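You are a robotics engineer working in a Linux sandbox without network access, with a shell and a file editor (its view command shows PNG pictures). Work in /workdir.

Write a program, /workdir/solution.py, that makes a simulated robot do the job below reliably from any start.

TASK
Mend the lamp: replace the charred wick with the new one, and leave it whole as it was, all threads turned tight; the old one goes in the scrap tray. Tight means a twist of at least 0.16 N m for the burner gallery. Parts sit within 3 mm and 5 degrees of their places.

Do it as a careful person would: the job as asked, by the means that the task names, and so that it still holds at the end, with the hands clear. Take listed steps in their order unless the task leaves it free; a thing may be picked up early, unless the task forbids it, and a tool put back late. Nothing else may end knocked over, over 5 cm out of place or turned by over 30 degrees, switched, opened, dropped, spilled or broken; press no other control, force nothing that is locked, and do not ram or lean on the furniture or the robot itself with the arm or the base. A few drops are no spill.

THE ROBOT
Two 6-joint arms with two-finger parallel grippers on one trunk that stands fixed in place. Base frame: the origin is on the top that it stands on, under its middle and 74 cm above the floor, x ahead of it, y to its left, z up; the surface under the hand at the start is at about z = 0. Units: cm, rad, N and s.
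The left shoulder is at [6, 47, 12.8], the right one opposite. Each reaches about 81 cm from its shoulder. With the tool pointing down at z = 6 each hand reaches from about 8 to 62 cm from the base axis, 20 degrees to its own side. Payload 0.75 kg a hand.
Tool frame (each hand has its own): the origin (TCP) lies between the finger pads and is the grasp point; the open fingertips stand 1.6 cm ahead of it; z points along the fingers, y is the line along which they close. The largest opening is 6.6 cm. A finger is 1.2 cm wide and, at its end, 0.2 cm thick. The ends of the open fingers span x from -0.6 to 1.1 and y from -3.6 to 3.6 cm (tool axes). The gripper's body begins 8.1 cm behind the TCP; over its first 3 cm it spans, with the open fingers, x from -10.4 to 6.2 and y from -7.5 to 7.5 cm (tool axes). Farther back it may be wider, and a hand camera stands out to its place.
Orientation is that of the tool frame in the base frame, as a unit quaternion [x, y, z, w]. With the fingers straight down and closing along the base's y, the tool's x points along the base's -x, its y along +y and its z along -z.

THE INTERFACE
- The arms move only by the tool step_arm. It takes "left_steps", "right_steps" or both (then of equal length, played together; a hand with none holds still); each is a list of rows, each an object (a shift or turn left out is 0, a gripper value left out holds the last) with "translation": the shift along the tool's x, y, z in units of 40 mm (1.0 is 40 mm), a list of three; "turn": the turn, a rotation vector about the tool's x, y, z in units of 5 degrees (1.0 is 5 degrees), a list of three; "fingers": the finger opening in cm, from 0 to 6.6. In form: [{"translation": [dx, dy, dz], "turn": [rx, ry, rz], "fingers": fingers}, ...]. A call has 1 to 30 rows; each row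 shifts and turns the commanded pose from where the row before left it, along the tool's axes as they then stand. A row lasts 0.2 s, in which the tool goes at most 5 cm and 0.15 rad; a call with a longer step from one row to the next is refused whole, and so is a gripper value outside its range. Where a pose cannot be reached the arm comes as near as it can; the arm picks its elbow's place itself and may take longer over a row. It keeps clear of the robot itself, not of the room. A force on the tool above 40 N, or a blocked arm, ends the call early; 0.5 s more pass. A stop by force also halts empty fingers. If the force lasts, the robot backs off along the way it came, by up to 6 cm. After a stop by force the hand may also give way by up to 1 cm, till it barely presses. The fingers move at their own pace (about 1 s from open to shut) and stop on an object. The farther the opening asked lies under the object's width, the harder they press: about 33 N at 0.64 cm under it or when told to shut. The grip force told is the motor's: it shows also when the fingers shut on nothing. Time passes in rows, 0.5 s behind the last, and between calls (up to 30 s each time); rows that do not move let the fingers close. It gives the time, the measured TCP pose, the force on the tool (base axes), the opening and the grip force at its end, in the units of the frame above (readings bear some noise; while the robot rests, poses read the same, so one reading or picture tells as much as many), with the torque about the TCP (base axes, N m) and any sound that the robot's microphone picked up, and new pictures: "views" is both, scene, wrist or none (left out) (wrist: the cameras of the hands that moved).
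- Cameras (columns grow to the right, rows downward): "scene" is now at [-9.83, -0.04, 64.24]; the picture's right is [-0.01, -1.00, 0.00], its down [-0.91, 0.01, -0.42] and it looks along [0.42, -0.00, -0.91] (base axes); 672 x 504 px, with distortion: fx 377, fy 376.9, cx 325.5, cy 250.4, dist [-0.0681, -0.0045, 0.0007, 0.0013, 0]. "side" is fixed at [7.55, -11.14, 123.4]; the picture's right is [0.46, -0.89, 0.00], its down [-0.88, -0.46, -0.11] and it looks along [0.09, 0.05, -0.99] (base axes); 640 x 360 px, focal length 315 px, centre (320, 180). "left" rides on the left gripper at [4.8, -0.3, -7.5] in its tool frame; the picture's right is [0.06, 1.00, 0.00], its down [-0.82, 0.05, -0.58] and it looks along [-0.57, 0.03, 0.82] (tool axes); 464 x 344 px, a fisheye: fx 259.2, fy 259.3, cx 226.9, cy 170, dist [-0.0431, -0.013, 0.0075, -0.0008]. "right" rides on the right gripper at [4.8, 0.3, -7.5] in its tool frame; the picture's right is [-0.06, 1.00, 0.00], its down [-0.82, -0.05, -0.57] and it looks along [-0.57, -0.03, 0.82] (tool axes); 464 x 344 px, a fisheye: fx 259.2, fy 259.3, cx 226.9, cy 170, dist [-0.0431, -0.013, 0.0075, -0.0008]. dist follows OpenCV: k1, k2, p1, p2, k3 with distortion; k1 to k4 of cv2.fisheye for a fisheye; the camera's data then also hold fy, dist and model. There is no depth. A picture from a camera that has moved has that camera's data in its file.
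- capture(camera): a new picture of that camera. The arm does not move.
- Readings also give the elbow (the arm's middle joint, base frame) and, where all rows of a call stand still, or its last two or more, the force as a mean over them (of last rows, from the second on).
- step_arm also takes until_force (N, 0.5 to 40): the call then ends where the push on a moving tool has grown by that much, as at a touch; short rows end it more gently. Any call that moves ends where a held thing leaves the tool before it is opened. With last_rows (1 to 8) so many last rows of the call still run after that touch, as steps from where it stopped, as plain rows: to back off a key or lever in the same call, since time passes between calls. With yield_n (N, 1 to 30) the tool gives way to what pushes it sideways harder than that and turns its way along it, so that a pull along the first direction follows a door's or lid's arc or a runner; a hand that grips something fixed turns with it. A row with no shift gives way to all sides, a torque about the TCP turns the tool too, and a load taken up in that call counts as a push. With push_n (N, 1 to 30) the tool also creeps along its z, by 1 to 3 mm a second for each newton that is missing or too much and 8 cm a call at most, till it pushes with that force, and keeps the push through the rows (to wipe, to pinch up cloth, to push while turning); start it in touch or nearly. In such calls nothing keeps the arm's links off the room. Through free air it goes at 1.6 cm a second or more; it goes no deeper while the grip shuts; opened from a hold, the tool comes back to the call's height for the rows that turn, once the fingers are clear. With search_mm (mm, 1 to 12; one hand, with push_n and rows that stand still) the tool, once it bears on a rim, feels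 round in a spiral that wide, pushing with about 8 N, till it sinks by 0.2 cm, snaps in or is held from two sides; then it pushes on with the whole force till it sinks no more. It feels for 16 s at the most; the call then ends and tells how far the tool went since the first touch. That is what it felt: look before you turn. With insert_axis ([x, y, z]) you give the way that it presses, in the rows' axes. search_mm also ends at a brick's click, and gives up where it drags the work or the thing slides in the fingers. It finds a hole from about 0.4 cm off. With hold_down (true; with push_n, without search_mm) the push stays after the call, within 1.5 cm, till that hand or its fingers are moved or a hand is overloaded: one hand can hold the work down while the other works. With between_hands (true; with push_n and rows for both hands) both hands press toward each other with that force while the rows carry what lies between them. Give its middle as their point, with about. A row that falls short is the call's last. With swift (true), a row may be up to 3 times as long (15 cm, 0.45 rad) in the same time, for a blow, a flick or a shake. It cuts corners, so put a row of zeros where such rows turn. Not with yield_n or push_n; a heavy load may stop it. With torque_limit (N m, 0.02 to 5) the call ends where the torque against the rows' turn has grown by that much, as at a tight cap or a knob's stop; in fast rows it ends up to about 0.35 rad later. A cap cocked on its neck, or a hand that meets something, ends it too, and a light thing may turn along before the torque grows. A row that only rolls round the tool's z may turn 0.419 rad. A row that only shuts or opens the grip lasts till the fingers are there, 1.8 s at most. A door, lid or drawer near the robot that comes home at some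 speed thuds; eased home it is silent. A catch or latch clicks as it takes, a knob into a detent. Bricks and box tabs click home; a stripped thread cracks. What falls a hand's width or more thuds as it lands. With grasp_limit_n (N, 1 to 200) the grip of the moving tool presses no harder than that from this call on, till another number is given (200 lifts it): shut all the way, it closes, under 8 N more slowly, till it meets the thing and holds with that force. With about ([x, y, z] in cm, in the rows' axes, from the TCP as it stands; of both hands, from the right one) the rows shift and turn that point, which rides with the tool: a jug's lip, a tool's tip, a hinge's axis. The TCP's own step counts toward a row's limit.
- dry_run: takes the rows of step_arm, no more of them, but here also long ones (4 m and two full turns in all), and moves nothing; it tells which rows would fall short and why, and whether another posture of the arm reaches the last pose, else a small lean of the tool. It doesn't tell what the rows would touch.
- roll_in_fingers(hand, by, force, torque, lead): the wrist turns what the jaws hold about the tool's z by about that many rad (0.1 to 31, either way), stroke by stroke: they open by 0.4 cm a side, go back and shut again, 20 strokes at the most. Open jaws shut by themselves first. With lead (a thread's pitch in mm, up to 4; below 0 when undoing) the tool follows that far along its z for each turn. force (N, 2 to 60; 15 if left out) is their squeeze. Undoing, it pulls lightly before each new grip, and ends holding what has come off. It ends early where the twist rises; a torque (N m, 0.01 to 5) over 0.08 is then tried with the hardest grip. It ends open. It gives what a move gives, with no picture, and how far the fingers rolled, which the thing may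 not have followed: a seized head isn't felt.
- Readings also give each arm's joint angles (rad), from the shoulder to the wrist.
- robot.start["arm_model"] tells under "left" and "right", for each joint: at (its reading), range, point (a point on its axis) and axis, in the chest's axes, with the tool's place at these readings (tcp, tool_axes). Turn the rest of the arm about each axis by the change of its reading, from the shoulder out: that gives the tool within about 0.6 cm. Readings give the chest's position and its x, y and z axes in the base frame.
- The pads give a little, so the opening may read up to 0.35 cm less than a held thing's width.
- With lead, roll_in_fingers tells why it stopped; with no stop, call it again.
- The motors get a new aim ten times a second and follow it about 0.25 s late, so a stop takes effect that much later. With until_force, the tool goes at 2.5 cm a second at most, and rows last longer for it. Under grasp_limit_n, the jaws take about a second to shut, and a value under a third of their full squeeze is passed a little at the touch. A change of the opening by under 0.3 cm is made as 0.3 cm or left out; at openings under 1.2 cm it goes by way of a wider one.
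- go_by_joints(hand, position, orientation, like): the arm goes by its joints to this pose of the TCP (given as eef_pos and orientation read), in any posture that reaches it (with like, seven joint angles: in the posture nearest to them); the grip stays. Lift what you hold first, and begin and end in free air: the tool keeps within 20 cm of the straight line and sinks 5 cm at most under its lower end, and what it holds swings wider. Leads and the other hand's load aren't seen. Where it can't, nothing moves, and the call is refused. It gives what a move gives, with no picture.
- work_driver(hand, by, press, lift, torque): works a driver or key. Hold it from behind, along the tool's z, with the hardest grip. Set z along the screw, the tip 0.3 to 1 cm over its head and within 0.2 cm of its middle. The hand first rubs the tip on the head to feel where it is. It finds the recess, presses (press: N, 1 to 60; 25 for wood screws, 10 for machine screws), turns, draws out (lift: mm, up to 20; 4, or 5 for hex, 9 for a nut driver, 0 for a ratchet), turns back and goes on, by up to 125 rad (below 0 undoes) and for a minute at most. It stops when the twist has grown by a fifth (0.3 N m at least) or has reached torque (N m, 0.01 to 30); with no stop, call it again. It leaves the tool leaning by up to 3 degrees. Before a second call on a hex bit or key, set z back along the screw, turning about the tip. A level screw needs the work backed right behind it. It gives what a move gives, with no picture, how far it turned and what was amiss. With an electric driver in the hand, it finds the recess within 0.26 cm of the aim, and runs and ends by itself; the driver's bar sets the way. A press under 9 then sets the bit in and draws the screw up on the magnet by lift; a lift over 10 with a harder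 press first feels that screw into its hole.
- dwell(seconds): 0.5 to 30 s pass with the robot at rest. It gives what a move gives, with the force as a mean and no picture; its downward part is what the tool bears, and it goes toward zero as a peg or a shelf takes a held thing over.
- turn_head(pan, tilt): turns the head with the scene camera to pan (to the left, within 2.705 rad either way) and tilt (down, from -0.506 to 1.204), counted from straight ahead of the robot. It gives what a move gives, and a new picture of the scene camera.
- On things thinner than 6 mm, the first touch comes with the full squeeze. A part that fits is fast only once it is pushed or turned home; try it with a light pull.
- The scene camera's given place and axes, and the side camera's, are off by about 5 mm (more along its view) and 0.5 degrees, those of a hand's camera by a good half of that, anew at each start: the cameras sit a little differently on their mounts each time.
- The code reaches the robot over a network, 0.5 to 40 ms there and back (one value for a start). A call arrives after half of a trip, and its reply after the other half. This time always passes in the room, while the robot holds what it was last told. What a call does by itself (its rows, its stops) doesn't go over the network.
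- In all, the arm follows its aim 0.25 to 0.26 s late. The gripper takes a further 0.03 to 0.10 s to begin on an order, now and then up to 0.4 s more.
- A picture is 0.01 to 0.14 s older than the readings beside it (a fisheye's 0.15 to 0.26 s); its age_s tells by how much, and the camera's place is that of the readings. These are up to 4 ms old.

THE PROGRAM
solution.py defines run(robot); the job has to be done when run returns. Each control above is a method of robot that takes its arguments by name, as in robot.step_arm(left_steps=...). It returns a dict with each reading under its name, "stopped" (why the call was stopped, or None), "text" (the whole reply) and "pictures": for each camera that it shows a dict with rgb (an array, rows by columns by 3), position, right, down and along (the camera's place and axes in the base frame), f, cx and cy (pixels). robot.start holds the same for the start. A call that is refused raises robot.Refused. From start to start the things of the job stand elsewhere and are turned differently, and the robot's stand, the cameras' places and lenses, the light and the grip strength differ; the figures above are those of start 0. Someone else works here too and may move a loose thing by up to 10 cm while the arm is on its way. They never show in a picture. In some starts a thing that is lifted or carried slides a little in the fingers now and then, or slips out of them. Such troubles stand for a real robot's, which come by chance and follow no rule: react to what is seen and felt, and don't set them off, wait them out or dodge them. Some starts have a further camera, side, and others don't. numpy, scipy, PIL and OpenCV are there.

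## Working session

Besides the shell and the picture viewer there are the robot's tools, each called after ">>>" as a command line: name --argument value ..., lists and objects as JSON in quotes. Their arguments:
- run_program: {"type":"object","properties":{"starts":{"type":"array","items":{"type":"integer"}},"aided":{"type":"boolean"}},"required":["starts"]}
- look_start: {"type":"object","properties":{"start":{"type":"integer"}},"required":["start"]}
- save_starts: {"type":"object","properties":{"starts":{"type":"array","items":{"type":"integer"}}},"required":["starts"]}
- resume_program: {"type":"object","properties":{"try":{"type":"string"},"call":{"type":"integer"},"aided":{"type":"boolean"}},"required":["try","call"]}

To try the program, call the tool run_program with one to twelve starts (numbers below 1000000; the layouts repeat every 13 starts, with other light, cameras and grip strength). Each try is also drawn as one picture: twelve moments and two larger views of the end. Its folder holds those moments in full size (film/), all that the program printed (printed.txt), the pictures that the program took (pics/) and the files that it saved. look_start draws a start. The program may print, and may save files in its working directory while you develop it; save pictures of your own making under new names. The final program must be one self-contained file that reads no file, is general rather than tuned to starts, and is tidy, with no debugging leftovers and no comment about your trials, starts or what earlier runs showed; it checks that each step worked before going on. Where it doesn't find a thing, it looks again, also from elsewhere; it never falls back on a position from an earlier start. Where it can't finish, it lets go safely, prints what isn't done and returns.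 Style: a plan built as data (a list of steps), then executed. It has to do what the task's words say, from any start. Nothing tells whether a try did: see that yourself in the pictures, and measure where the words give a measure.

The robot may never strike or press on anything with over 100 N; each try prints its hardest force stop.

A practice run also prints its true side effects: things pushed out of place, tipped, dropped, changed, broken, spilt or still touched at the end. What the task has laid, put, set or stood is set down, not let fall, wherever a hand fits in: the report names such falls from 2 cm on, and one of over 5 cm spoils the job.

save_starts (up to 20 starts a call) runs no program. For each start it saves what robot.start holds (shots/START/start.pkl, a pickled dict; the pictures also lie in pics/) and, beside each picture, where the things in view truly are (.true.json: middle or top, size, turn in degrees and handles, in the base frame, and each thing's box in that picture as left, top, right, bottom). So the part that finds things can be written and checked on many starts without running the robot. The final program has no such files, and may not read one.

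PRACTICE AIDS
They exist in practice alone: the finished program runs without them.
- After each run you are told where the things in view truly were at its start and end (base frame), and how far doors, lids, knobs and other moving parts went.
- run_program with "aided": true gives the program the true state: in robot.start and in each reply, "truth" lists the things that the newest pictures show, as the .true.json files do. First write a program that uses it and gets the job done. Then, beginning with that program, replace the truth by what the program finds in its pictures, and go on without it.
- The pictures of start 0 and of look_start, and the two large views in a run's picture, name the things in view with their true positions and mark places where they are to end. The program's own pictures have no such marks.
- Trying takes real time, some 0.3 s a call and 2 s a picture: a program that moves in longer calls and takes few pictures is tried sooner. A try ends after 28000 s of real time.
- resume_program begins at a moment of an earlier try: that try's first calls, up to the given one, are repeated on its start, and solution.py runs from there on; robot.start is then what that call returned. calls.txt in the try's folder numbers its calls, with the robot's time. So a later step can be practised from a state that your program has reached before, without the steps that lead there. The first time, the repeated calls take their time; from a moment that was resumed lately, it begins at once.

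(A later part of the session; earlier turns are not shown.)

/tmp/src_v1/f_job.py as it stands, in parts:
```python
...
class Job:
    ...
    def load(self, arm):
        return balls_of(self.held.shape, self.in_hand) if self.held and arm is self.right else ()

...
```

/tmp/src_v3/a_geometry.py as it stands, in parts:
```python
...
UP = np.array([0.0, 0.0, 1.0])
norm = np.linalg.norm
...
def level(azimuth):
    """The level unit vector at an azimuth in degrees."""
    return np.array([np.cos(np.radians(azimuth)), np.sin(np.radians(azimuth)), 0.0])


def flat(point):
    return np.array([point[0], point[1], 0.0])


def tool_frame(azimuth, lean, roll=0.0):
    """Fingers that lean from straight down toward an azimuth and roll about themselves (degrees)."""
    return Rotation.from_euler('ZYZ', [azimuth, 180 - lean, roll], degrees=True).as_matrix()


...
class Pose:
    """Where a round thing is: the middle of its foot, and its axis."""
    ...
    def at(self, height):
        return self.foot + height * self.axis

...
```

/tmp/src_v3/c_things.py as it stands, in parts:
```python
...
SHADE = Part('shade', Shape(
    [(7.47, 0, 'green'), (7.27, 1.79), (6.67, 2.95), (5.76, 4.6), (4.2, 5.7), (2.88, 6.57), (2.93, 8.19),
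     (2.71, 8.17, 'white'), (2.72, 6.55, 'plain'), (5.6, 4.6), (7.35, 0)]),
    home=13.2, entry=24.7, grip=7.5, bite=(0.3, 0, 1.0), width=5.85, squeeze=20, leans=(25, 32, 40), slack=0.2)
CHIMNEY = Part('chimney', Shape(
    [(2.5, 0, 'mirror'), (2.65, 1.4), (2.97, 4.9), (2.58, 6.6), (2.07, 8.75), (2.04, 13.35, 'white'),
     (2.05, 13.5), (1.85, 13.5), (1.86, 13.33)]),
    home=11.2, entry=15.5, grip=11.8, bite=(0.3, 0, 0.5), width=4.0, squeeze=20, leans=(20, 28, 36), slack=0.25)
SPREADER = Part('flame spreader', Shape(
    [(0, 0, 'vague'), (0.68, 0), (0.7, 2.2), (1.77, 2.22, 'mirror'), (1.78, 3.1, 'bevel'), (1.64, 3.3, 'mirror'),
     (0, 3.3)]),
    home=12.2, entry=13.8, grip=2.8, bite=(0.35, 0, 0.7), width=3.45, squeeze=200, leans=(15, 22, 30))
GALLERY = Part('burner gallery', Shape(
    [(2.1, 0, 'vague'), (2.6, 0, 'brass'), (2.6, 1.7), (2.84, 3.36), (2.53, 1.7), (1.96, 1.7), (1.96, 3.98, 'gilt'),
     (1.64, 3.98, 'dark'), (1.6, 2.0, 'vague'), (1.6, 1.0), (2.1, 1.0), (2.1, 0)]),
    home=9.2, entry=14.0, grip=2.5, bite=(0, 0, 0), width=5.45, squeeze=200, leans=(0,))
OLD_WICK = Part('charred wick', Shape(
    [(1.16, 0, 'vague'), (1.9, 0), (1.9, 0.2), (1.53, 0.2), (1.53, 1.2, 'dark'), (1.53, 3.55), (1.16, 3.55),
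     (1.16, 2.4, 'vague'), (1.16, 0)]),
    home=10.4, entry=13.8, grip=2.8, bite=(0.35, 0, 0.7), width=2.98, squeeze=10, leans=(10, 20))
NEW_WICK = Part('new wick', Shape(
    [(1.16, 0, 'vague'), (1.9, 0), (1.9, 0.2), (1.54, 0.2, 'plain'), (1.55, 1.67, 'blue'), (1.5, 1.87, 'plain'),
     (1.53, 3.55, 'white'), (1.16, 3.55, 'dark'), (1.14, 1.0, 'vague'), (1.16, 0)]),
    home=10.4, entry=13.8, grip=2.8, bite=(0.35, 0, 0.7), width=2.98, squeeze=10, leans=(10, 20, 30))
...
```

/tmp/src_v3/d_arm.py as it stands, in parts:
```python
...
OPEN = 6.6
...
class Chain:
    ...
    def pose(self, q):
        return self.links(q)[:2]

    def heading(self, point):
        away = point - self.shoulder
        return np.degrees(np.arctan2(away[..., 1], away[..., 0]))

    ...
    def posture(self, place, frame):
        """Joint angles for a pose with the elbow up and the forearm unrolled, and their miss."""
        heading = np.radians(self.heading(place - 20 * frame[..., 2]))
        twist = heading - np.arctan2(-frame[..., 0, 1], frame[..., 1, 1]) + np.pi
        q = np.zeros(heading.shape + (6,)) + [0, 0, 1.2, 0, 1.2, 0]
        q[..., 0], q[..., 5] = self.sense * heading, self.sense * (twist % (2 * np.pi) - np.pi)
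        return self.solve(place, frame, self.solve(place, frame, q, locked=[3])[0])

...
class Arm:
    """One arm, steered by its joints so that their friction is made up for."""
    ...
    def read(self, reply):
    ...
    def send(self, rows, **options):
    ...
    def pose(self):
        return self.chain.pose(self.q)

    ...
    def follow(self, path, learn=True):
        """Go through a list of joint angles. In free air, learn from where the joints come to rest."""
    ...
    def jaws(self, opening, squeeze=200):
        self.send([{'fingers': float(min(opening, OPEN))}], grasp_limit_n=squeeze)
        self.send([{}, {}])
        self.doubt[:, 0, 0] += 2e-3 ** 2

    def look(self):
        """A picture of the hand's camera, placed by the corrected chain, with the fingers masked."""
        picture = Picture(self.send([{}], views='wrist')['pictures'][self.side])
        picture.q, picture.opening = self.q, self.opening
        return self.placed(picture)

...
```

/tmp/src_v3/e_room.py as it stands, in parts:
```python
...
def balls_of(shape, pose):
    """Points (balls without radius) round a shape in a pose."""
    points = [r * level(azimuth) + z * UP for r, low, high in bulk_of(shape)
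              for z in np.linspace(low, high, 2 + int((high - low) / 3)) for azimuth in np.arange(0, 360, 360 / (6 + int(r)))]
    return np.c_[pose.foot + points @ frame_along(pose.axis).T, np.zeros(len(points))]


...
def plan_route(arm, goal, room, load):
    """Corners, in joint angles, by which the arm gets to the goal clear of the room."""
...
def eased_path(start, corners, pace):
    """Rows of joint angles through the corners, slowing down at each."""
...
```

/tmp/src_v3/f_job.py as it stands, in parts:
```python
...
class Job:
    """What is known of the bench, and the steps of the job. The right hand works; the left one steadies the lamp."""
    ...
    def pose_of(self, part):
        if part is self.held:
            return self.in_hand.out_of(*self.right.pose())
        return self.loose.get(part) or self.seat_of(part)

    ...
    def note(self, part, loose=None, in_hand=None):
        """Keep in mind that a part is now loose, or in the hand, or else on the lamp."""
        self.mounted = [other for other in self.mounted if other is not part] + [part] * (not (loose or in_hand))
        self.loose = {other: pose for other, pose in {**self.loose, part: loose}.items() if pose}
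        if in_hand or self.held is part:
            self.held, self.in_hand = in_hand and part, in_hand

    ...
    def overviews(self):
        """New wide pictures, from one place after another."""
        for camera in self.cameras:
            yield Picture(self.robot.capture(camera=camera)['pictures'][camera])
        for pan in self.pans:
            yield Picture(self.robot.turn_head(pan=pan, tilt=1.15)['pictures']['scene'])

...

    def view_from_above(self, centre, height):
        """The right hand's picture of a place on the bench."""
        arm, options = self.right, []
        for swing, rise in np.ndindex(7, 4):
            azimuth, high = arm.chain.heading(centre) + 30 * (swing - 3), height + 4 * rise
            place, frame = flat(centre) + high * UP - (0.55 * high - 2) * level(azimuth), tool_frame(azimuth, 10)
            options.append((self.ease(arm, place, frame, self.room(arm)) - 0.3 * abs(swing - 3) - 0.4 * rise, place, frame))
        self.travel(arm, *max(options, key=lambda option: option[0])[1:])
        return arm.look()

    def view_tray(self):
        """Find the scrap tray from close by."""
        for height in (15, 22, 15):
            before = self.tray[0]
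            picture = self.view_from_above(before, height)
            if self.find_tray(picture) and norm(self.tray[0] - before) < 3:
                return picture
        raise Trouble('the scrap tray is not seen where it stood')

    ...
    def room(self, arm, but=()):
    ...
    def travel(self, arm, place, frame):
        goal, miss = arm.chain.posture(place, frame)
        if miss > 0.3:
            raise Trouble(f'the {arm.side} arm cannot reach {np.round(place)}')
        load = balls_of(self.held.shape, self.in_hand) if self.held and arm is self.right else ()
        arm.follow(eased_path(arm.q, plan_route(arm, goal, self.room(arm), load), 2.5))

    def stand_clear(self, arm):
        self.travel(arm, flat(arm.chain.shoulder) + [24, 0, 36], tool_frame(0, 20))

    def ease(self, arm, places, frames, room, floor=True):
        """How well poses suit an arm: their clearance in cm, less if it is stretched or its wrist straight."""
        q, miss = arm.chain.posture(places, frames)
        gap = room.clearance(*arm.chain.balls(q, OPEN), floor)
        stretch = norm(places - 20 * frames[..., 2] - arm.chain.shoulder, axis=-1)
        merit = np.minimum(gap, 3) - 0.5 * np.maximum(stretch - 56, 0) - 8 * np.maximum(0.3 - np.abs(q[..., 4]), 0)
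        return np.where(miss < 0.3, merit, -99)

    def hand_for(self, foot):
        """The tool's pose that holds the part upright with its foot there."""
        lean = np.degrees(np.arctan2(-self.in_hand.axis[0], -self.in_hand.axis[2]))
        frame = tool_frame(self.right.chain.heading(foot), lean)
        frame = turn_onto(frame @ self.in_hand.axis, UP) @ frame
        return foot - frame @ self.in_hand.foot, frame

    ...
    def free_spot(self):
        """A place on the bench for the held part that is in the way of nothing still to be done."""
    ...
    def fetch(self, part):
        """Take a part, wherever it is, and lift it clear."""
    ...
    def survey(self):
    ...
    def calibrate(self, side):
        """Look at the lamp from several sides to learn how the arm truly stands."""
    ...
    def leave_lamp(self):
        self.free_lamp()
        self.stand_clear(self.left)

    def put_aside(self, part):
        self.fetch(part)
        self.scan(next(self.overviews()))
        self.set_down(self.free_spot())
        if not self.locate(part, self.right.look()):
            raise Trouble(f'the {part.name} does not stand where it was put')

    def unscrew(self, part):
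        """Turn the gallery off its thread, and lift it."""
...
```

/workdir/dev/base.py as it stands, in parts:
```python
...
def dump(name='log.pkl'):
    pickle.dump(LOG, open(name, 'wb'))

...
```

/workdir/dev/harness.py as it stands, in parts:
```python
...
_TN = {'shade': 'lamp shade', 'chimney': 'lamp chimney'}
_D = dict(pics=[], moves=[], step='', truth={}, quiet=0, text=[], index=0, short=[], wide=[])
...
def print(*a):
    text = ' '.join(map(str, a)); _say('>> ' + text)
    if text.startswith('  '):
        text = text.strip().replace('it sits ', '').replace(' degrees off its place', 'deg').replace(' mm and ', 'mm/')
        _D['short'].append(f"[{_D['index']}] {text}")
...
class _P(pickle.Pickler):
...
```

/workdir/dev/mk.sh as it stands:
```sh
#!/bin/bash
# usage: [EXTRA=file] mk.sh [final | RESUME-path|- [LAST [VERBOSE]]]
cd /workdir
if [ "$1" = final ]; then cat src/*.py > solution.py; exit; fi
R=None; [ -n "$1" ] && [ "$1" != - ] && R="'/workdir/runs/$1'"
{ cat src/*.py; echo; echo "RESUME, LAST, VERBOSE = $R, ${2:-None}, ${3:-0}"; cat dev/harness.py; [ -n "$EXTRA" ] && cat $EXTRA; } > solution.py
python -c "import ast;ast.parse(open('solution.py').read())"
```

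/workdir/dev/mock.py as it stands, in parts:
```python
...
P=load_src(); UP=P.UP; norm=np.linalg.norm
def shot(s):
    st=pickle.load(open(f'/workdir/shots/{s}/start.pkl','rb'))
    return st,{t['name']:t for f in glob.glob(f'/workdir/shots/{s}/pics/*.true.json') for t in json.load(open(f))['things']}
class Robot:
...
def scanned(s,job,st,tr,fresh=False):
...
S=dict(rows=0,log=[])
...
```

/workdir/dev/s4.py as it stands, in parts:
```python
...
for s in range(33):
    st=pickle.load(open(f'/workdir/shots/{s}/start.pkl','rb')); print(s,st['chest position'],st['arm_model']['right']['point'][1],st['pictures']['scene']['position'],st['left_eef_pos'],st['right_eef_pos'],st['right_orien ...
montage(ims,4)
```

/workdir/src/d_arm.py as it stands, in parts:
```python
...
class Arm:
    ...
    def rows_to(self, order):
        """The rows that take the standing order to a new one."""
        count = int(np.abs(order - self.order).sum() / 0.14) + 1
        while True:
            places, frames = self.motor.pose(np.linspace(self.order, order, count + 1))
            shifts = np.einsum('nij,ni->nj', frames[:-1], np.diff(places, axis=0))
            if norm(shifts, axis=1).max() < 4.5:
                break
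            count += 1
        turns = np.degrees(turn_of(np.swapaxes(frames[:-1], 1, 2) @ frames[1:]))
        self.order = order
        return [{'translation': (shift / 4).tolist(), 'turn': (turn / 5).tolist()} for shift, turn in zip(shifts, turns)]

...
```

```bash
cd /workdir; python - <<'E'
s=open('src/f_job.py').read()
old=s[s.index("    def view_from_above(self, centre, height):"):s.index("    def view_tray(self):")]
new='''    def view_from_above(self, centre, height, swing=0):
        """The right hand's picture of a place, if it can be from a swing (degrees) off the arm's heading."""
        arm, options = self.right, []
        for step, rise in np.ndindex(9, 4):
            azimuth, high = arm.chain.heading(centre) + swing + 25 * (step - 4), height + 4 * rise
            place, frame = centre + high * UP - (0.55 * high - 2) * level(azimuth), tool_frame(azimuth, 10)
            options.append((self.ease(arm, place, frame, self.room(arm)) - 0.25 * abs(step - 4) - 0.4 * rise, place, frame))
        self.travel(arm, *max(options, key=lambda option: option[0])[1:])
        return arm.look()

'''
s=s.replace(old,new); open('src/f_job.py','w').write(s)
E
cat > dev/x2.py <<'E'
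STOP_AT_DROP = False
def extra(job):
    arm = job.right; seed = int(abs(job.robot.start['right_eef_pos'][0]) * 1000 + abs(job.robot.start['left_eef_pos'][1]) * 77); rng = np.random.default_rng(seed)
    def drop(part, goal):
        _D['step'] = 'drop ' + part.name
        q = arm.chain.posture(*goal)[0]; path = eased_path(arm.q, plan_route(arm, q, job.room(arm), balls_of(part.shape, job.in_hand)), 2.5)
        d = rng.uniform(4, 16); far = norm(arm.chain.pose(np.array(path))[0] - arm.pose()[0], axis=1)
        arm.follow(path[:max(1, int(np.argmax(far > min(d, far.max() * .9))))]); foot = job.pose_of(part).foot
        arm.send([{'fingers': 6.6, 'translation': [0, 0, 0]}]); arm.jaws(OPEN); job.note(part, loose=Pose(flat(foot), UP)); job.robot.dwell(seconds=2)
        job.leave_lamp(); name = _TN.get(part.name, part.name); t = None
        def keep():
            b = io.BytesIO(); _P(b).dump(job); _D['pics'][-1]['job'] = b.getvalue()
        for centre in [job.lamp.at(12)] * (part.shape.height > 8) + [flat(foot)]:
            for swing in (0, -75, 75):
                job.view_from_above(centre, 16 if centre[2] > 5 else 22, swing); keep(); t = _D['truth'].get(name) or t
            if t and t['centre'][2] > 8: break
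        if not t:
            job.stand_clear(arm)
            for _ in job.overviews(): t = _D['truth'].get(name) or t
        print('  ', part.name, 'let go at', foot, 'lamp', job.lamp.foot[:2], 'lies', t and (t['centre'], t['tilt']))
        if not t or t['centre'][2] > 8 or t['centre'][2] < 0: return t and t['centre'][2] < 0
        c = np.array(t['centre']); job.note(part, loose=Pose(flat(c), UP)); _D['step'] = 'close ' + part.name
        try:
            for swing in (0, -75, 75): job.view_from_above(flat(c), 18 if part.shape.height > 8 else 11, swing); keep()
            n = 0
            for swing in rng.permutation(np.arange(0, 360, 40)) if part.shape.height < 8 else ():
                frame = tool_frame(arm.chain.heading(c) + swing, 45 * (-1) ** n); place = c - 6.5 * frame[:, 2]
                if n < 2 and job.ease(arm, place, frame, job.room(arm, [part])) > 1.5: job.travel(arm, place, frame); arm.look(); keep(); n += 1
        except Trouble as e: print('  ', e)
        if part is CHIMNEY: job.loose[part] = Pose(flat(c), UP); CHIMNEY.shape.circles[:, 0] *= 2.3; job.fat = 1
        return True
    job.survey(); job.calibrate('right'); job.calibrate('left'); mode = seed % 6
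    if mode == 0:
        job.fetch(SHADE); return drop(SHADE, job.hand_for(job.free_spot() + 3.5 * UP))
    job.put_aside(SHADE)
    if mode in (1, 2, 3):
        job.fetch(CHIMNEY)
        if not drop(CHIMNEY, job.hand_for(job.free_spot() + 3.5 * UP)): return
    else: job.put_aside(CHIMNEY)
    job.fetch(NEW_WICK)
    if not drop(NEW_WICK, job.hand_for(job.lamp.at(19))): return
    job.fetch(SPREADER)
    if not drop(SPREADER, job.hand_for(job.free_spot() + 3.5 * UP)): return
    job.unscrew(GALLERY)
    if not drop(GALLERY, job.hand_for(job.free_spot() + 3.5 * UP)): return
    job.fetch(OLD_WICK); drop(OLD_WICK, job.hand_for(job.tray[0] + 4 * UP))
E
python - <<'E'
import pickle
for s in range(1,33):
    try: st=pickle.load(open(f'/workdir/shots/{s}/start.pkl','rb'))
    except Exception as e: continue
    print(s, int(abs(st['right_eef_pos'][0]) * 1000 + abs(st['left_eef_pos'][1]) * 77)%6, end='; ')
E
EXTRA=dev/x2.py dev/mk.sh - None 1
```

```text
1 5; 2 3; 3 3; 4 0; 5 0; 6 0; 7 2; 8 1; 9 3; 10 3; 11 5; 12 2; 13 1; 14 3; 15 3; 16 2; 17 2; 18 5; 19 5; 20 0; 21 4; 22 1; 23 5; 24 0; 25 3; 26 0; 27 3; 28 5; 29 5; 30 4; 31 2; 32 5; 
```

>>> run_program --starts '[1,2,3,4,5,8,9,10,11,12,13,21]' --aided true

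```text
start 1: the program ran to its end; ended at 297 s after 142 calls; force stops 0; side effects: none; picture: runs/045_start1/film.png
truly, at the start (base frame, cm): lamp base middle [17.1, -6.9, 7.0], turned -99.0 degrees; new wick middle [-2.1, -18.0, 1.8], turned -76.0 degrees; lamp chimney middle [17.1, -6.9, 17.9], turned -99.0 degrees; lamp shade middle [17.1, -6.9, 17.3], turned -99.0 degrees; flame spreader middle [17.1, -6.9, 13.9], turned -99.0 degrees; scrap top [21.6, -27.3, 0.4], turned -114.0 degrees; leaflet middle [45.0, -33.7, 13.3], turned -78.0 degrees; scrap tray middle [21.6, -27.3, 1.1], turned -114.0 degrees
truly, at the end (base frame, cm): lamp base middle [17.1, -6.9, 7.0], turned -99.0 degrees; new wick middle [-0.9, -16.9, 1.8], turned -75.0 degrees; lamp chimney middle [29.4, 7.7, 6.8], turned -104.0 degrees; lamp shade middle [41.4, 3.2, 4.1], turned -119.0 degrees; burner gallery middle [17.1, -6.9, 11.2], turned -99.0 degrees; flame spreader middle [17.1, -6.9, 13.9], turned -99.0 degrees; charred wick middle [17.1, -6.9, 12.2], turned -99.0 degrees; scrap top [21.6, -27.3, 0.4], turned -114.0 degrees; scrap tray middle [21.6, -27.3, 1.1], turned -114.0 degrees; wooden holder middle [-4.5, 21.2, 0.8], turned -98.0 degrees

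Traceback (most recent call last):
  File "solution.py", line 1702, in run
    if 'extra' in globals(): return extra(job)
                                    ~~~~~^^^^^
  File "solution.py", line 1761, in extra
    if not drop(NEW_WICK, job.hand_for(job.lamp.at(19))): return
           ~~~~^^^^^^^^^^^^^^^^^^^^^^^^^^^^^^^^^^^^^^^^^
  File "solution.py", line 1733, in drop
    for centre in [job.lamp.at(12)] * (part.shape.height > 8) + [flat(foot)]:
                  ~~~~~~~~~~~~~~~~~~^~~~~~~~~~~~~~~~~~~~~~~~~
TypeError: can't multiply sequence by non-int of type 'numpy.bool'
 142 calls 296.5 s, cpu 30

start 2: the program ran to its end; ended at 215 s after 95 calls; force stops 0; side effects: none; picture: runs/045_start2/film.png
truly, at the start (base frame, cm): lamp base middle [18.0, -8.8, 7.0], turned -88.0 degrees; new wick middle [4.2, -13.9, 1.8], turned -99.0 degrees; lamp chimney middle [18.0, -8.8, 17.9], turned -88.0 degrees; lamp shade middle [18.0, -8.8, 17.3], turned -88.0 degrees; flame spreader middle [18.0, -8.8, 13.9], turned -88.0 degrees; scrap top [14.4, -28.4, 0.4], turned -76.0 degrees; leaflet middle [50.6, -39.8, 13.3], turned -91.0 degrees; scrap tray middle [14.4, -28.4, 1.1], turned -76.0 degrees
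truly, at the end (base frame, cm): lamp base middle [18.0, -8.8, 7.0], turned -88.0 degrees; new wick middle [4.2, -13.9, 1.8], turned -99.0 degrees; lamp chimney middle [30.5, -29.2, 2.8], turned 32.0 degrees; lamp shade middle [41.5, -4.9, 4.1], turned -111.0 degrees; burner gallery middle [18.0, -8.8, 11.2], turned -88.0 degrees; flame spreader middle [18.0, -8.8, 13.9], turned -88.0 degrees; charred wick middle [18.0, -8.8, 12.2], turned -88.0 degrees; scrap top [14.3, -28.4, 0.4], turned -76.0 degrees; scrap tray middle [14.3, -28.4, 1.1], turned -76.0 degrees; wooden holder middle [13.6, 5.5, 0.8], turned -102.0 degrees; leaflet middle [50.7, -39.9, 13.3], turned -91.0 degrees

Traceback (most recent call last):
  File "solution.py", line 1702, in run
    if 'extra' in globals(): return extra(job)
                                    ~~~~~^^^^^
  File "solution.py", line 1758, in extra
    if not drop(CHIMNEY, job.hand_for(job.free_spot() + 3.5 * UP)): return
           ~~~~^^^^^^^^^^^^^^^^^^^^^^^^^^^^^^^^^^^^^^^^^^^^^^^^^^^
  File "solution.py", line 1733, in drop
    for centre in [job.lamp.at(12)] * (part.shape.height > 8) + [flat(foot)]:
                  ~~~~~~~~~~~~~~~~~~^~~~~~~~~~~~~~~~~~~~~~~~~
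TypeError: can't multiply sequence by non-int of type 'numpy.bool'
 95 calls 215.3 s, cpu 24

start 3: the program ran to its end; ended at 223 s after 97 calls; force stops 0; side effects: none; picture: runs/045_start3/film.png
truly, at the start (base frame, cm): lamp base middle [19.1, -0.7, 7.0], turned -73.0 degrees; new wick middle [1.4, -8.6, 1.8], turned -101.0 degrees; lamp chimney middle [19.1, -0.7, 17.9], turned -73.0 degrees; lamp shade middle [19.1, -0.7, 17.3], turned -73.0 degrees; burner gallery middle [19.1, -0.7, 11.2], turned -73.0 degrees; flame spreader middle [19.1, -0.7, 13.9], turned -73.0 degrees; scrap top [12.9, -20.6, 0.4], turned -107.0 degrees; leaflet middle [39.9, -39.5, 13.3], turned -87.0 degrees; scrap tray middle [12.9, -20.6, 1.1], turned -107.0 degrees; wooden holder middle [13.3, 26.4, 0.8], turned -114.0 degrees
truly, at the end (base frame, cm): lamp base middle [19.1, -0.7, 7.0], turned -73.0 degrees; new wick middle [1.4, -8.6, 1.8], turned -101.0 degrees; lamp chimney middle [24.4, -27.7, 2.7], turned 161.0 degrees; lamp shade middle [41.4, 0.1, 4.1], turned -93.0 degrees; burner gallery middle [19.1, -0.7, 11.2], turned -73.0 degrees; flame spreader middle [19.1, -0.7, 13.9], turned -73.0 degrees; charred wick middle [19.1, -0.7, 12.2], turned -73.0 degrees; scrap top [12.5, -20.7, 0.4], turned -106.0 degrees; scrap tray middle [12.5, -20.7, 1.1], turned -106.0 degrees; leaflet middle [39.9, -39.5, 13.3], turned -87.0 degrees; wooden holder middle [13.3, 26.4, 0.8], turned -114.0 degrees

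Traceback (most recent call last):
  File "solution.py", line 1702, in run
    if 'extra' in globals(): return extra(job)
                                    ~~~~~^^^^^
  File "solution.py", line 1758, in extra
    if not drop(CHIMNEY, job.hand_for(job.free_spot() + 3.5 * UP)): return
           ~~~~^^^^^^^^^^^^^^^^^^^^^^^^^^^^^^^^^^^^^^^^^^^^^^^^^^^
  File "solution.py", line 1733, in drop
    for centre in [job.lamp.at(12)] * (part.shape.height > 8) + [flat(foot)]:
                  ~~~~~~~~~~~~~~~~~~^~~~~~~~~~~~~~~~~~~~~~~~~
TypeError: can't multiply sequence by non-int of type 'numpy.bool'
 97 calls 223.3 s, cpu 25

start 4: the program ran to its end; ended at 172 s after 62 calls; force stops 0; side effects: none; picture: runs/045_start4/film.png
truly, at the start (base frame, cm): lamp base middle [17.7, 0.9, 7.0], turned -81.0 degrees; new wick middle [2.1, -14.4, 1.8], turned -80.0 degrees; lamp chimney middle [17.7, 0.9, 17.9], turned -81.0 degrees; lamp shade middle [17.7, 0.9, 17.3], turned -81.0 degrees; burner gallery middle [17.7, 0.9, 11.2], turned -81.0 degrees; flame spreader middle [17.7, 0.9, 13.9], turned -81.0 degrees; scrap top [21.6, -20.9, 0.4], turned -111.0 degrees; leaflet middle [43.4, -36.0, 13.3], turned -90.0 degrees; scrap tray middle [21.6, -20.9, 1.1], turned -111.0 degrees; wooden holder middle [15.3, 20.1, 0.8], turned -70.0 degrees
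truly, at the end (base frame, cm): lamp base middle [17.7, 0.9, 7.0], turned -81.0 degrees; new wick middle [2.1, -14.4, 1.8], turned -80.0 degrees; lamp chimney middle [17.7, 0.9, 17.9], turned -88.0 degrees; lamp shade middle [23.0, 0.7, 18.8], turned -91.0 degrees; burner gallery middle [17.7, 0.9, 11.2], turned -81.0 degrees; flame spreader middle [17.7, 0.9, 13.9], turned -81.0 degrees; charred wick middle [17.7, 0.9, 12.2], turned -81.0 degrees; scrap top [21.6, -20.9, 0.4], turned -111.0 degrees; scrap tray middle [21.6, -20.9, 1.1], turned -111.0 degrees; wooden holder middle [15.3, 20.1, 0.8], turned -70.0 degrees

Traceback (most recent call last):
  File "solution.py", line 1702, in run
    if 'extra' in globals(): return extra(job)
                                    ~~~~~^^^^^
  File "solution.py", line 1754, in extra
    job.fetch(SHADE); return drop(SHADE, job.hand_for(job.free_spot() + 3.5 * UP))
                             ~~~~^^^^^^^^^^^^^^^^^^^^^^^^^^^^^^^^^^^^^^^^^^^^^^^^^
  File "solution.py", line 1733, in drop
    for centre in [job.lamp.at(12)] * (part.shape.height > 8) + [flat(foot)]:
                  ~~~~~~~~~~~~~~~~~~^~~~~~~~~~~~~~~~~~~~~~~~~
TypeError: can't multiply sequence by non-int of type 'numpy.bool'
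 62 calls 172.4 s, cpu 20

start 5: the program ran to its end; ended at 176 s after 66 calls; force stops 0; side effects: none; picture: runs/045_start5/film.png
truly, at the start (base frame, cm): lamp base middle [16.0, 3.3, 7.0], turned -95.0 degrees; new wick middle [0.8, -15.4, 1.8], turned -84.0 degrees; lamp chimney middle [16.0, 3.3, 17.9], turned -95.0 degrees; lamp shade middle [16.0, 3.3, 17.3], turned -95.0 degrees; burner gallery middle [16.0, 3.3, 11.2], turned -95.0 degrees; flame spreader middle [16.0, 3.3, 13.9], turned -95.0 degrees; scrap top [14.1, -19.5, 0.4], turned -61.0 degrees; scrap tray middle [14.1, -19.5, 1.1], turned -61.0 degrees; leaflet middle [39.4, -35.1, 13.3], turned -103.0 degrees; wooden holder middle [16.4, 31.2, 0.8], turned -94.0 degrees
truly, at the end (base frame, cm): lamp base middle [16.0, 3.3, 7.0], turned -95.0 degrees; new wick middle [0.8, -15.4, 1.8], turned -84.0 degrees; lamp chimney middle [15.8, 3.4, 18.0], turned -98.0 degrees; lamp shade middle [17.8, 2.9, 21.1], turned -107.0 degrees; burner gallery middle [16.0, 3.3, 11.2], turned -95.0 degrees; flame spreader middle [16.0, 3.3, 13.9], turned -95.0 degrees; charred wick middle [16.0, 3.3, 12.2], turned -95.0 degrees; scrap top [14.1, -19.5, 0.4], turned -61.0 degrees; wooden holder middle [16.4, 31.2, 0.8], turned -94.0 degrees; scrap tray middle [14.1, -19.5, 1.1], turned -61.0 degrees

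Traceback (most recent call last):
  File "solution.py", line 1702, in run
    if 'extra' in globals(): return extra(job)
                                    ~~~~~^^^^^
  File "solution.py", line 1754, in extra
    job.fetch(SHADE); return drop(SHADE, job.hand_for(job.free_spot() + 3.5 * UP))
                             ~~~~^^^^^^^^^^^^^^^^^^^^^^^^^^^^^^^^^^^^^^^^^^^^^^^^^
  File "solution.py", line 1733, in drop
    for centre in [job.lamp.at(12)] * (part.shape.height > 8) + [flat(foot)]:
                  ~~~~~~~~~~~~~~~~~~^~~~~~~~~~~~~~~~~~~~~~~~~
TypeError: can't multiply sequence by non-int of type 'numpy.bool'
 66 calls 176.0 s, cpu 20

start 8: the program ran to its end; ended at 232 s after 100 calls; force stops 0; side effects: none; picture: runs/045_start8/film.png
truly, at the start (base frame, cm): lamp base middle [17.4, 2.5, 7.0], turned -109.0 degrees; new wick middle [-2.7, -14.2, 1.8], turned -124.0 degrees; lamp chimney middle [17.4, 2.5, 17.9], turned -109.0 degrees; lamp shade middle [17.4, 2.5, 17.3], turned -109.0 degrees; burner gallery middle [17.4, 2.5, 11.2], turned -109.0 degrees; flame spreader middle [17.4, 2.5, 13.9], turned -109.0 degrees; scrap top [19.4, -19.3, 0.4], turned -76.0 degrees; scrap tray middle [19.4, -19.3, 1.1], turned -76.0 degrees; leaflet middle [40.7, -38.4, 13.3], turned -96.0 degrees; wooden holder middle [-3.2, 15.0, 0.8], turned -65.0 degrees
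truly, at the end (base frame, cm): lamp base middle [17.4, 2.5, 7.0], turned -109.0 degrees; new wick middle [-2.7, -14.2, 1.8], turned -124.0 degrees; lamp chimney middle [19.6, -18.9, 3.6], turned 159.0 degrees; lamp shade middle [45.1, 3.2, 4.1], turned -134.0 degrees; burner gallery middle [17.4, 2.5, 11.2], turned -109.0 degrees; flame spreader middle [17.4, 2.5, 13.9], turned -109.0 degrees; charred wick middle [17.4, 2.5, 12.2], turned -109.0 degrees; scrap top [19.4, -19.3, 0.4], turned -76.0 degrees; scrap tray middle [19.4, -19.3, 1.1], turned -76.0 degrees; wooden holder middle [-3.2, 15.0, 0.8], turned -65.0 degrees; leaflet middle [40.7, -38.4, 13.3], turned -96.0 degrees

Traceback (most recent call last):
  File "solution.py", line 1702, in run
    if 'extra' in globals(): return extra(job)
                                    ~~~~~^^^^^
  File "solution.py", line 1758, in extra
    if not drop(CHIMNEY, job.hand_for(job.free_spot() + 3.5 * UP)): return
           ~~~~^^^^^^^^^^^^^^^^^^^^^^^^^^^^^^^^^^^^^^^^^^^^^^^^^^^
  File "solution.py", line 1733, in drop
    for centre in [job.lamp.at(12)] * (part.shape.height > 8) + [flat(foot)]:
                  ~~~~~~~~~~~~~~~~~~^~~~~~~~~~~~~~~~~~~~~~~~~
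TypeError: can't multiply sequence by non-int of type 'numpy.bool'
 100 calls 232.4 s, cpu 25

start 9: the program ran to its end; ended at 228 s after 101 calls; force stops 0; side effects: none; picture: runs/045_start9/film.png
truly, at the start (base frame, cm): lamp base middle [18.7, -0.7, 7.0], turned -67.0 degrees; new wick middle [-0.5, -9.8, 1.8], turned -117.0 degrees; lamp chimney middle [18.7, -0.7, 17.9], turned -67.0 degrees; lamp shade middle [18.7, -0.7, 17.3], turned -67.0 degrees; burner gallery middle [18.7, -0.7, 11.2], turned -67.0 degrees; flame spreader middle [18.7, -0.7, 13.9], turned -67.0 degrees; scrap top [12.5, -23.3, 0.4], turned -81.0 degrees; leaflet middle [40.4, -39.0, 13.3], turned -80.0 degrees; scrap tray middle [12.5, -23.3, 1.1], turned -81.0 degrees
truly, at the end (base frame, cm): lamp base middle [18.7, -0.7, 7.0], turned -67.0 degrees; new wick middle [-0.5, -9.8, 1.8], turned -117.0 degrees; lamp chimney middle [23.9, -11.6, 6.8], turned -76.0 degrees; lamp shade middle [39.2, 0.7, 4.1], turned -87.0 degrees; burner gallery middle [18.7, -0.7, 11.2], turned -67.0 degrees; flame spreader middle [18.7, -0.7, 13.9], turned -67.0 degrees; charred wick middle [18.7, -0.7, 12.2], turned -67.0 degrees; scrap top [12.5, -23.3, 0.4], turned -81.0 degrees; scrap tray middle [12.5, -23.3, 1.1], turned -81.0 degrees; leaflet middle [40.4, -39.0, 13.3], turned -80.0 degrees; wooden holder middle [1.5, 11.7, 0.8], turned -56.0 degrees

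Traceback (most recent call last):
  File "solution.py", line 1702, in run
    if 'extra' in globals(): return extra(job)
                                    ~~~~~^^^^^
  File "solution.py", line 1758, in extra
    if not drop(CHIMNEY, job.hand_for(job.free_spot() + 3.5 * UP)): return
           ~~~~^^^^^^^^^^^^^^^^^^^^^^^^^^^^^^^^^^^^^^^^^^^^^^^^^^^
  File "solution.py", line 1733, in drop
    for centre in [job.lamp.at(12)] * (part.shape.height > 8) + [flat(foot)]:
                  ~~~~~~~~~~~~~~~~~~^~~~~~~~~~~~~~~~~~~~~~~~~
TypeError: can't multiply sequence by non-int of type 'numpy.bool'
 101 calls 227.6 s, cpu 26

start 10: the program ran to its end; ended at 223 s after 98 calls; force stops 0; side effects: none; picture: runs/045_start10/film.png
truly, at the start (base frame, cm): lamp base middle [14.4, -5.5, 7.0], turned -89.0 degrees; new wick middle [-7.4, -9.3, 1.8], turned -106.0 degrees; lamp chimney middle [14.4, -5.5, 17.9], turned -89.0 degrees; lamp shade middle [14.4, -5.5, 17.3], turned -89.0 degrees; flame spreader middle [14.4, -5.5, 13.9], turned -89.0 degrees; scrap top [10.9, -26.6, 0.4], turned -98.0 degrees; leaflet middle [37.4, -34.9, 13.3], turned -94.0 degrees; scrap tray middle [10.9, -26.6, 1.1], turned -98.0 degrees
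truly, at the end (base frame, cm): lamp base middle [14.4, -5.5, 7.0], turned -89.0 degrees; new wick middle [-7.4, -9.3, 1.8], turned -106.0 degrees; lamp chimney middle [2.9, -13.9, 6.8], turned -68.0 degrees; lamp shade middle [36.0, 0.0, 4.1], turned -110.0 degrees; burner gallery middle [14.4, -5.5, 11.2], turned -89.0 degrees; flame spreader middle [14.4, -5.5, 13.9], turned -89.0 degrees; charred wick middle [14.4, -5.5, 12.2], turned -89.0 degrees; scrap top [10.9, -26.6, 0.4], turned -98.0 degrees; scrap tray middle [10.9, -26.6, 1.1], turned -98.0 degrees; wooden holder middle [-9.0, 11.6, 0.8], turned -97.0 degrees

Traceback (most recent call last):
  File "solution.py", line 1702, in run
    if 'extra' in globals(): return extra(job)
                                    ~~~~~^^^^^
  File "solution.py", line 1758, in extra
    if not drop(CHIMNEY, job.hand_for(job.free_spot() + 3.5 * UP)): return
           ~~~~^^^^^^^^^^^^^^^^^^^^^^^^^^^^^^^^^^^^^^^^^^^^^^^^^^^
  File "solution.py", line 1733, in drop
    for centre in [job.lamp.at(12)] * (part.shape.height > 8) + [flat(foot)]:
                  ~~~~~~~~~~~~~~~~~~^~~~~~~~~~~~~~~~~~~~~~~~~
TypeError: can't multiply sequence by non-int of type 'numpy.bool'
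 98 calls 223.5 s, cpu 25

start 11: the program ran to its end; ended at 282 s after 134 calls; force stops 0; side effects: none; picture: runs/045_start11/film.png
truly, at the start (base frame, cm): lamp base middle [16.4, -13.2, 7.0], turned -89.0 degrees; new wick middle [6.1, -25.1, 1.8], turned -91.0 degrees; lamp chimney middle [16.4, -13.2, 17.9], turned -89.0 degrees; lamp shade middle [16.4, -13.2, 17.3], turned -89.0 degrees; burner gallery middle [16.4, -13.2, 11.2], turned -89.0 degrees; flame spreader middle [16.4, -13.2, 13.9], turned -89.0 degrees; scrap top [19.0, -31.1, 0.4], turned -99.0 degrees; leaflet middle [43.7, -38.0, 13.3], turned -94.0 degrees; scrap tray middle [19.0, -31.1, 1.1], turned -99.0 degrees
truly, at the end (base frame, cm): lamp base middle [16.4, -13.2, 7.0], turned -89.0 degrees; new wick middle [8.1, -24.5, 1.8], turned -98.0 degrees; lamp chimney middle [31.1, 6.1, 6.8], turned -98.0 degrees; lamp shade middle [40.1, -3.0, 4.1], turned -109.0 degrees; burner gallery middle [16.4, -13.2, 11.2], turned -89.0 degrees; flame spreader middle [16.4, -13.2, 13.9], turned -89.0 degrees; charred wick middle [16.4, -13.2, 12.2], turned -89.0 degrees; scrap top [19.0, -31.1, 0.4], turned -99.0 degrees; scrap tray middle [19.0, -31.1, 1.1], turned -99.0 degrees; leaflet middle [43.7, -38.0, 13.3], turned -94.0 degrees; wooden holder middle [2.7, 18.6, 0.8], turned -127.0 degrees

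Traceback (most recent call last):
  File "solution.py", line 1702, in run
    if 'extra' in globals(): return extra(job)
                                    ~~~~~^^^^^
  File "solution.py", line 1761, in extra
    if not drop(NEW_WICK, job.hand_for(job.lamp.at(19))): return
           ~~~~^^^^^^^^^^^^^^^^^^^^^^^^^^^^^^^^^^^^^^^^^
  File "solution.py", line 1733, in drop
    for centre in [job.lamp.at(12)] * (part.shape.height > 8) + [flat(foot)]:
                  ~~~~~~~~~~~~~~~~~~^~~~~~~~~~~~~~~~~~~~~~~~~
TypeError: can't multiply sequence by non-int of type 'numpy.bool'
 134 calls 281.5 s, cpu 28

start 12: the program ran to its end; ended at 233 s after 102 calls; force stops 0; side effects: none; picture: runs/045_start12/film.png
truly, at the start (base frame, cm): lamp base middle [18.4, 1.1, 7.0], turned -67.0 degrees; new wick middle [0.6, -18.5, 1.8], turned -81.0 degrees; lamp chimney middle [18.4, 1.1, 17.9], turned -67.0 degrees; lamp shade middle [18.4, 1.1, 17.3], turned -67.0 degrees; burner gallery middle [18.4, 1.1, 11.2], turned -67.0 degrees; flame spreader middle [18.4, 1.1, 13.9], turned -67.0 degrees; scrap top [15.1, -20.6, 0.4], turned -64.0 degrees; leaflet middle [37.5, -37.7, 13.3], turned -97.0 degrees; scrap tray middle [15.1, -20.6, 1.1], turned -64.0 degrees
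truly, at the end (base frame, cm): lamp base middle [18.4, 1.1, 7.0], turned -67.0 degrees; new wick middle [0.6, -18.5, 1.8], turned -81.0 degrees; lamp chimney middle [18.7, 0.4, 18.0], turned 43.0 degrees; lamp shade middle [45.1, -0.4, 4.1], turned -93.0 degrees; burner gallery middle [18.4, 1.1, 11.2], turned -67.0 degrees; flame spreader middle [18.4, 1.1, 13.9], turned -67.0 degrees; charred wick middle [18.4, 1.1, 12.2], turned -67.0 degrees; scrap top [15.1, -20.6, 0.4], turned -64.0 degrees; scrap tray middle [15.1, -20.6, 1.1], turned -64.0 degrees; leaflet middle [37.5, -37.7, 13.3], turned -97.0 degrees

Traceback (most recent call last):
  File "solution.py", line 1702, in run
    if 'extra' in globals(): return extra(job)
                                    ~~~~~^^^^^
  File "solution.py", line 1758, in extra
    if not drop(CHIMNEY, job.hand_for(job.free_spot() + 3.5 * UP)): return
           ~~~~^^^^^^^^^^^^^^^^^^^^^^^^^^^^^^^^^^^^^^^^^^^^^^^^^^^
  File "solution.py", line 1733, in drop
    for centre in [job.lamp.at(12)] * (part.shape.height > 8) + [flat(foot)]:
                  ~~~~~~~~~~~~~~~~~~^~~~~~~~~~~~~~~~~~~~~~~~~
TypeError: can't multiply sequence by non-int of type 'numpy.bool'
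 102 calls 233.0 s, cpu 23

start 13: the program ran to its end; ended at 225 s after 103 calls; force stops 0; side effects: none; picture: runs/045_start13/film.png
truly, at the start (base frame, cm): lamp base middle [17.8, -1.2, 7.0], turned -109.0 degrees; new wick middle [1.2, -15.1, 1.8], turned -102.0 degrees; lamp chimney middle [17.8, -1.2, 17.9], turned -109.0 degrees; lamp shade middle [17.8, -1.2, 17.3], turned -109.0 degrees; burner gallery middle [17.8, -1.2, 11.2], turned -109.0 degrees; flame spreader middle [17.8, -1.2, 13.9], turned -109.0 degrees; scrap top [10.9, -23.5, 0.4], turned -89.0 degrees; leaflet middle [38.3, -39.1, 13.3], turned -102.0 degrees; scrap tray middle [10.9, -23.5, 1.1], turned -89.0 degrees
truly, at the end (base frame, cm): lamp base middle [17.8, -1.2, 7.0], turned -109.0 degrees; new wick middle [1.2, -15.1, 1.8], turned -102.0 degrees; lamp chimney middle [19.1, -6.2, 17.1], turned -159.0 degrees; lamp shade middle [42.2, -3.6, 4.1], turned -135.0 degrees; burner gallery middle [17.8, -1.2, 11.2], turned -109.0 degrees; flame spreader middle [17.8, -1.2, 13.9], turned -109.0 degrees; charred wick middle [17.8, -1.2, 12.2], turned -109.0 degrees; scrap top [10.9, -23.5, 0.4], turned -89.0 degrees; scrap tray middle [10.9, -23.5, 1.1], turned -89.0 degrees; wooden holder middle [14.5, 20.0, 0.8], turned -121.0 degrees; leaflet middle [38.3, -39.1, 13.3], turned -102.0 degrees

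Traceback (most recent call last):
  File "solution.py", line 1702, in run
    if 'extra' in globals(): return extra(job)
                                    ~~~~~^^^^^
  File "solution.py", line 1758, in extra
    if not drop(CHIMNEY, job.hand_for(job.free_spot() + 3.5 * UP)): return
           ~~~~^^^^^^^^^^^^^^^^^^^^^^^^^^^^^^^^^^^^^^^^^^^^^^^^^^^
  File "solution.py", line 1733, in drop
    for centre in [job.lamp.at(12)] * (part.shape.height > 8) + [flat(foot)]:
                  ~~~~~~~~~~~~~~~~~~^~~~~~~~~~~~~~~~~~~~~~~~~
TypeError: can't multiply sequence by non-int of type 'numpy.bool'
 103 calls 225.2 s, cpu 24

start 21: the program ran to its end; ended at 300 s after 138 calls; force stops 0; side effects: none; picture: runs/045_start21/film.png
truly, at the start (base frame, cm): lamp base middle [17.4, 2.5, 7.0], turned -109.0 degrees; new wick middle [-2.7, -14.2, 1.8], turned -124.0 degrees; lamp chimney middle [17.4, 2.5, 17.9], turned -109.0 degrees; lamp shade middle [17.4, 2.5, 17.3], turned -109.0 degrees; burner gallery middle [17.4, 2.5, 11.2], turned -109.0 degrees; flame spreader middle [17.4, 2.5, 13.9], turned -109.0 degrees; scrap top [19.4, -19.3, 0.4], turned -76.0 degrees; scrap tray middle [19.4, -19.3, 1.1], turned -76.0 degrees; leaflet middle [40.7, -38.4, 13.3], turned -96.0 degrees; wooden holder middle [-3.2, 15.0, 0.8], turned -65.0 degrees
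truly, at the end (base frame, cm): lamp base middle [17.4, 2.5, 7.0], turned -109.0 degrees; new wick middle [-6.6, -15.5, 1.8], turned -115.0 degrees; lamp chimney middle [25.0, -40.7, 6.8], turned -171.0 degrees; lamp shade middle [48.3, 0.6, 4.1], turned -138.0 degrees; burner gallery middle [17.4, 2.5, 11.2], turned -109.0 degrees; flame spreader middle [17.4, 2.5, 13.9], turned -109.0 degrees; charred wick middle [17.4, 2.5, 12.2], turned -109.0 degrees; scrap top [19.4, -19.3, 0.4], turned -76.0 degrees; scrap tray middle [19.4, -19.3, 1.1], turned -76.0 degrees; wooden holder middle [-3.2, 15.0, 0.8], turned -65.0 degrees

Traceback (most recent call last):
  File "solution.py", line 1702, in run
    if 'extra' in globals(): return extra(job)
                                    ~~~~~^^^^^
  File "solution.py", line 1761, in extra
    if not drop(NEW_WICK, job.hand_for(job.lamp.at(19))): return
           ~~~~^^^^^^^^^^^^^^^^^^^^^^^^^^^^^^^^^^^^^^^^^
  File "solution.py", line 1733, in drop
    for centre in [job.lamp.at(12)] * (part.shape.height > 8) + [flat(foot)]:
                  ~~~~~~~~~~~~~~~~~~^~~~~~~~~~~~~~~~~~~~~~~~~
TypeError: can't multiply sequence by non-int of type 'numpy.bool'
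 138 calls 300.0 s, cpu 29
```

```bash
cd /workdir; ls runs/045_start4 runs/045_start4/film; python - <<'E'
import cv2,numpy as np
ims=[]
for s in (4,5,8,12,13,3):
    im=cv2.imread(f'runs/045_start{s}/film.png')[600:,640:]; im=cv2.resize(im,None,fx=.72,fy=.72); cv2.putText(im,str(s),(5,20),0,.7,(0,255,255),2); ims.append(im)
cv2.imwrite('view/a.png',np.vstack([np.hstack(ims[:3]),np.hstack(ims[3:])]))
E
```

```text
runs/045_start4:
calls.txt
detail.txt
film
film.png
log.pkl
pics
printed.txt
solution.py

runs/045_start4/film:
00_0s.png
01_15s.png
02_29s.png
03_39s.png
04_54s.png
05_66s.png
06_94s.png
07_105s.png
08_119s.png
09_139s.png
10_157s.png
11_172s.png
```

View /workdir/view/a.png

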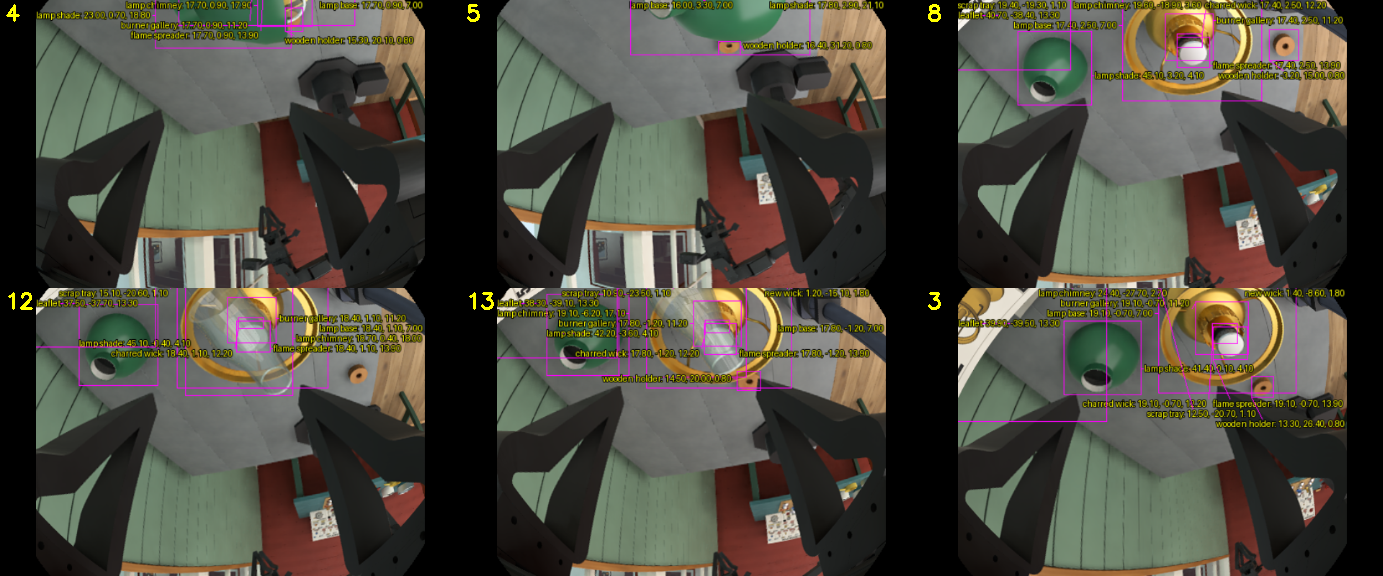

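```bash
cd /workdir; sed -i 's/\[job.lamp.at(12)\] \* (part.shape.height > 8)/[job.lamp.at(12 if part is CHIMNEY else 16)] * int(part.shape.height > 8)/; s/d = rng.uniform(4, 16)/d = rng.uniform(5, 14) + 8 * (part is NEW_WICK)/; s/        if not t or t\[.centre.\]\[2\] > 8 or t\[.centre.\]\[2\] < 0: return t and t\[.centre.\]\[2\] < 0/        if not t or t["centre"][2] > 8 or t["centre"][2] < 0: return not t or t["centre"][2] < 0/' dev/x2.py; sed -i 's/job.view_from_above(centre, 16 if centre\[2\] > 5 else 22, swing)/job.view_from_above(centre, 17 if centre[2] > 5 else 22, swing)/' dev/x2.py; EXTRA=dev/x2.py dev/mk.sh - None 1
cd dev; cat > /tmp/mt.py <<'E'
import sys; sys.path.insert(0,'/workdir/dev')
from mock import *
import io,pickle
class _P(pickle.Pickler):
    def dump(s,o): pass
P._P=_P; P.io=io; P._TN={}; P._D=dict(pics=[{}],truth={p.name:dict(centre=[30,-20,2.],tilt=90) for p in (P.SHADE,P.CHIMNEY,P.SPREADER,P.GALLERY,P.OLD_WICK,P.NEW_WICK)})
exec(open('/workdir/dev/x2.py').read(),P.__dict__); P.print=print
P.Arm.send=lambda *a,**k:None; Robot.dwell=lambda *a,**k:None
P.Job.calibrate=lambda s,side:s.stand_clear(getattr(s,side)); P.Job.survey=lambda s:None
for s in (2,4):
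    st,tr=shot(s); job=P.Job(Robot(st)); scanned(s,job,st,tr); S['job']=job
    try: P.extra(job)
    except P.Trouble as t: print('trouble',t)
E
timeout 500 python /tmp/mt.py
```

```text
   chimney let go at [ 26.68 -13.33  19.  ] lamp [18.02 -8.44] lies ([30, -20, 2.0], 90)
   new wick let go at [13.46 -7.31 18.76] lamp [18.02 -8.44] lies ([30, -20, 2.0], 90)
   flame spreader let go at [ 24.22 -12.65  16.05] lamp [18.02 -8.44] lies ([30, -20, 2.0], 90)
   burner gallery let go at [ 25.45 -16.27  16.72] lamp [18.02 -8.44] lies ([30, -20, 2.0], 90)
   charred wick let go at [ 16.29 -19.64  18.61] lamp [18.02 -8.44] lies ([30, -20, 2.0], 90)
   shade let go at [23.17 -0.72 26.9 ] lamp [17.52  0.47] lies ([30, -20, 2.0], 90)
```

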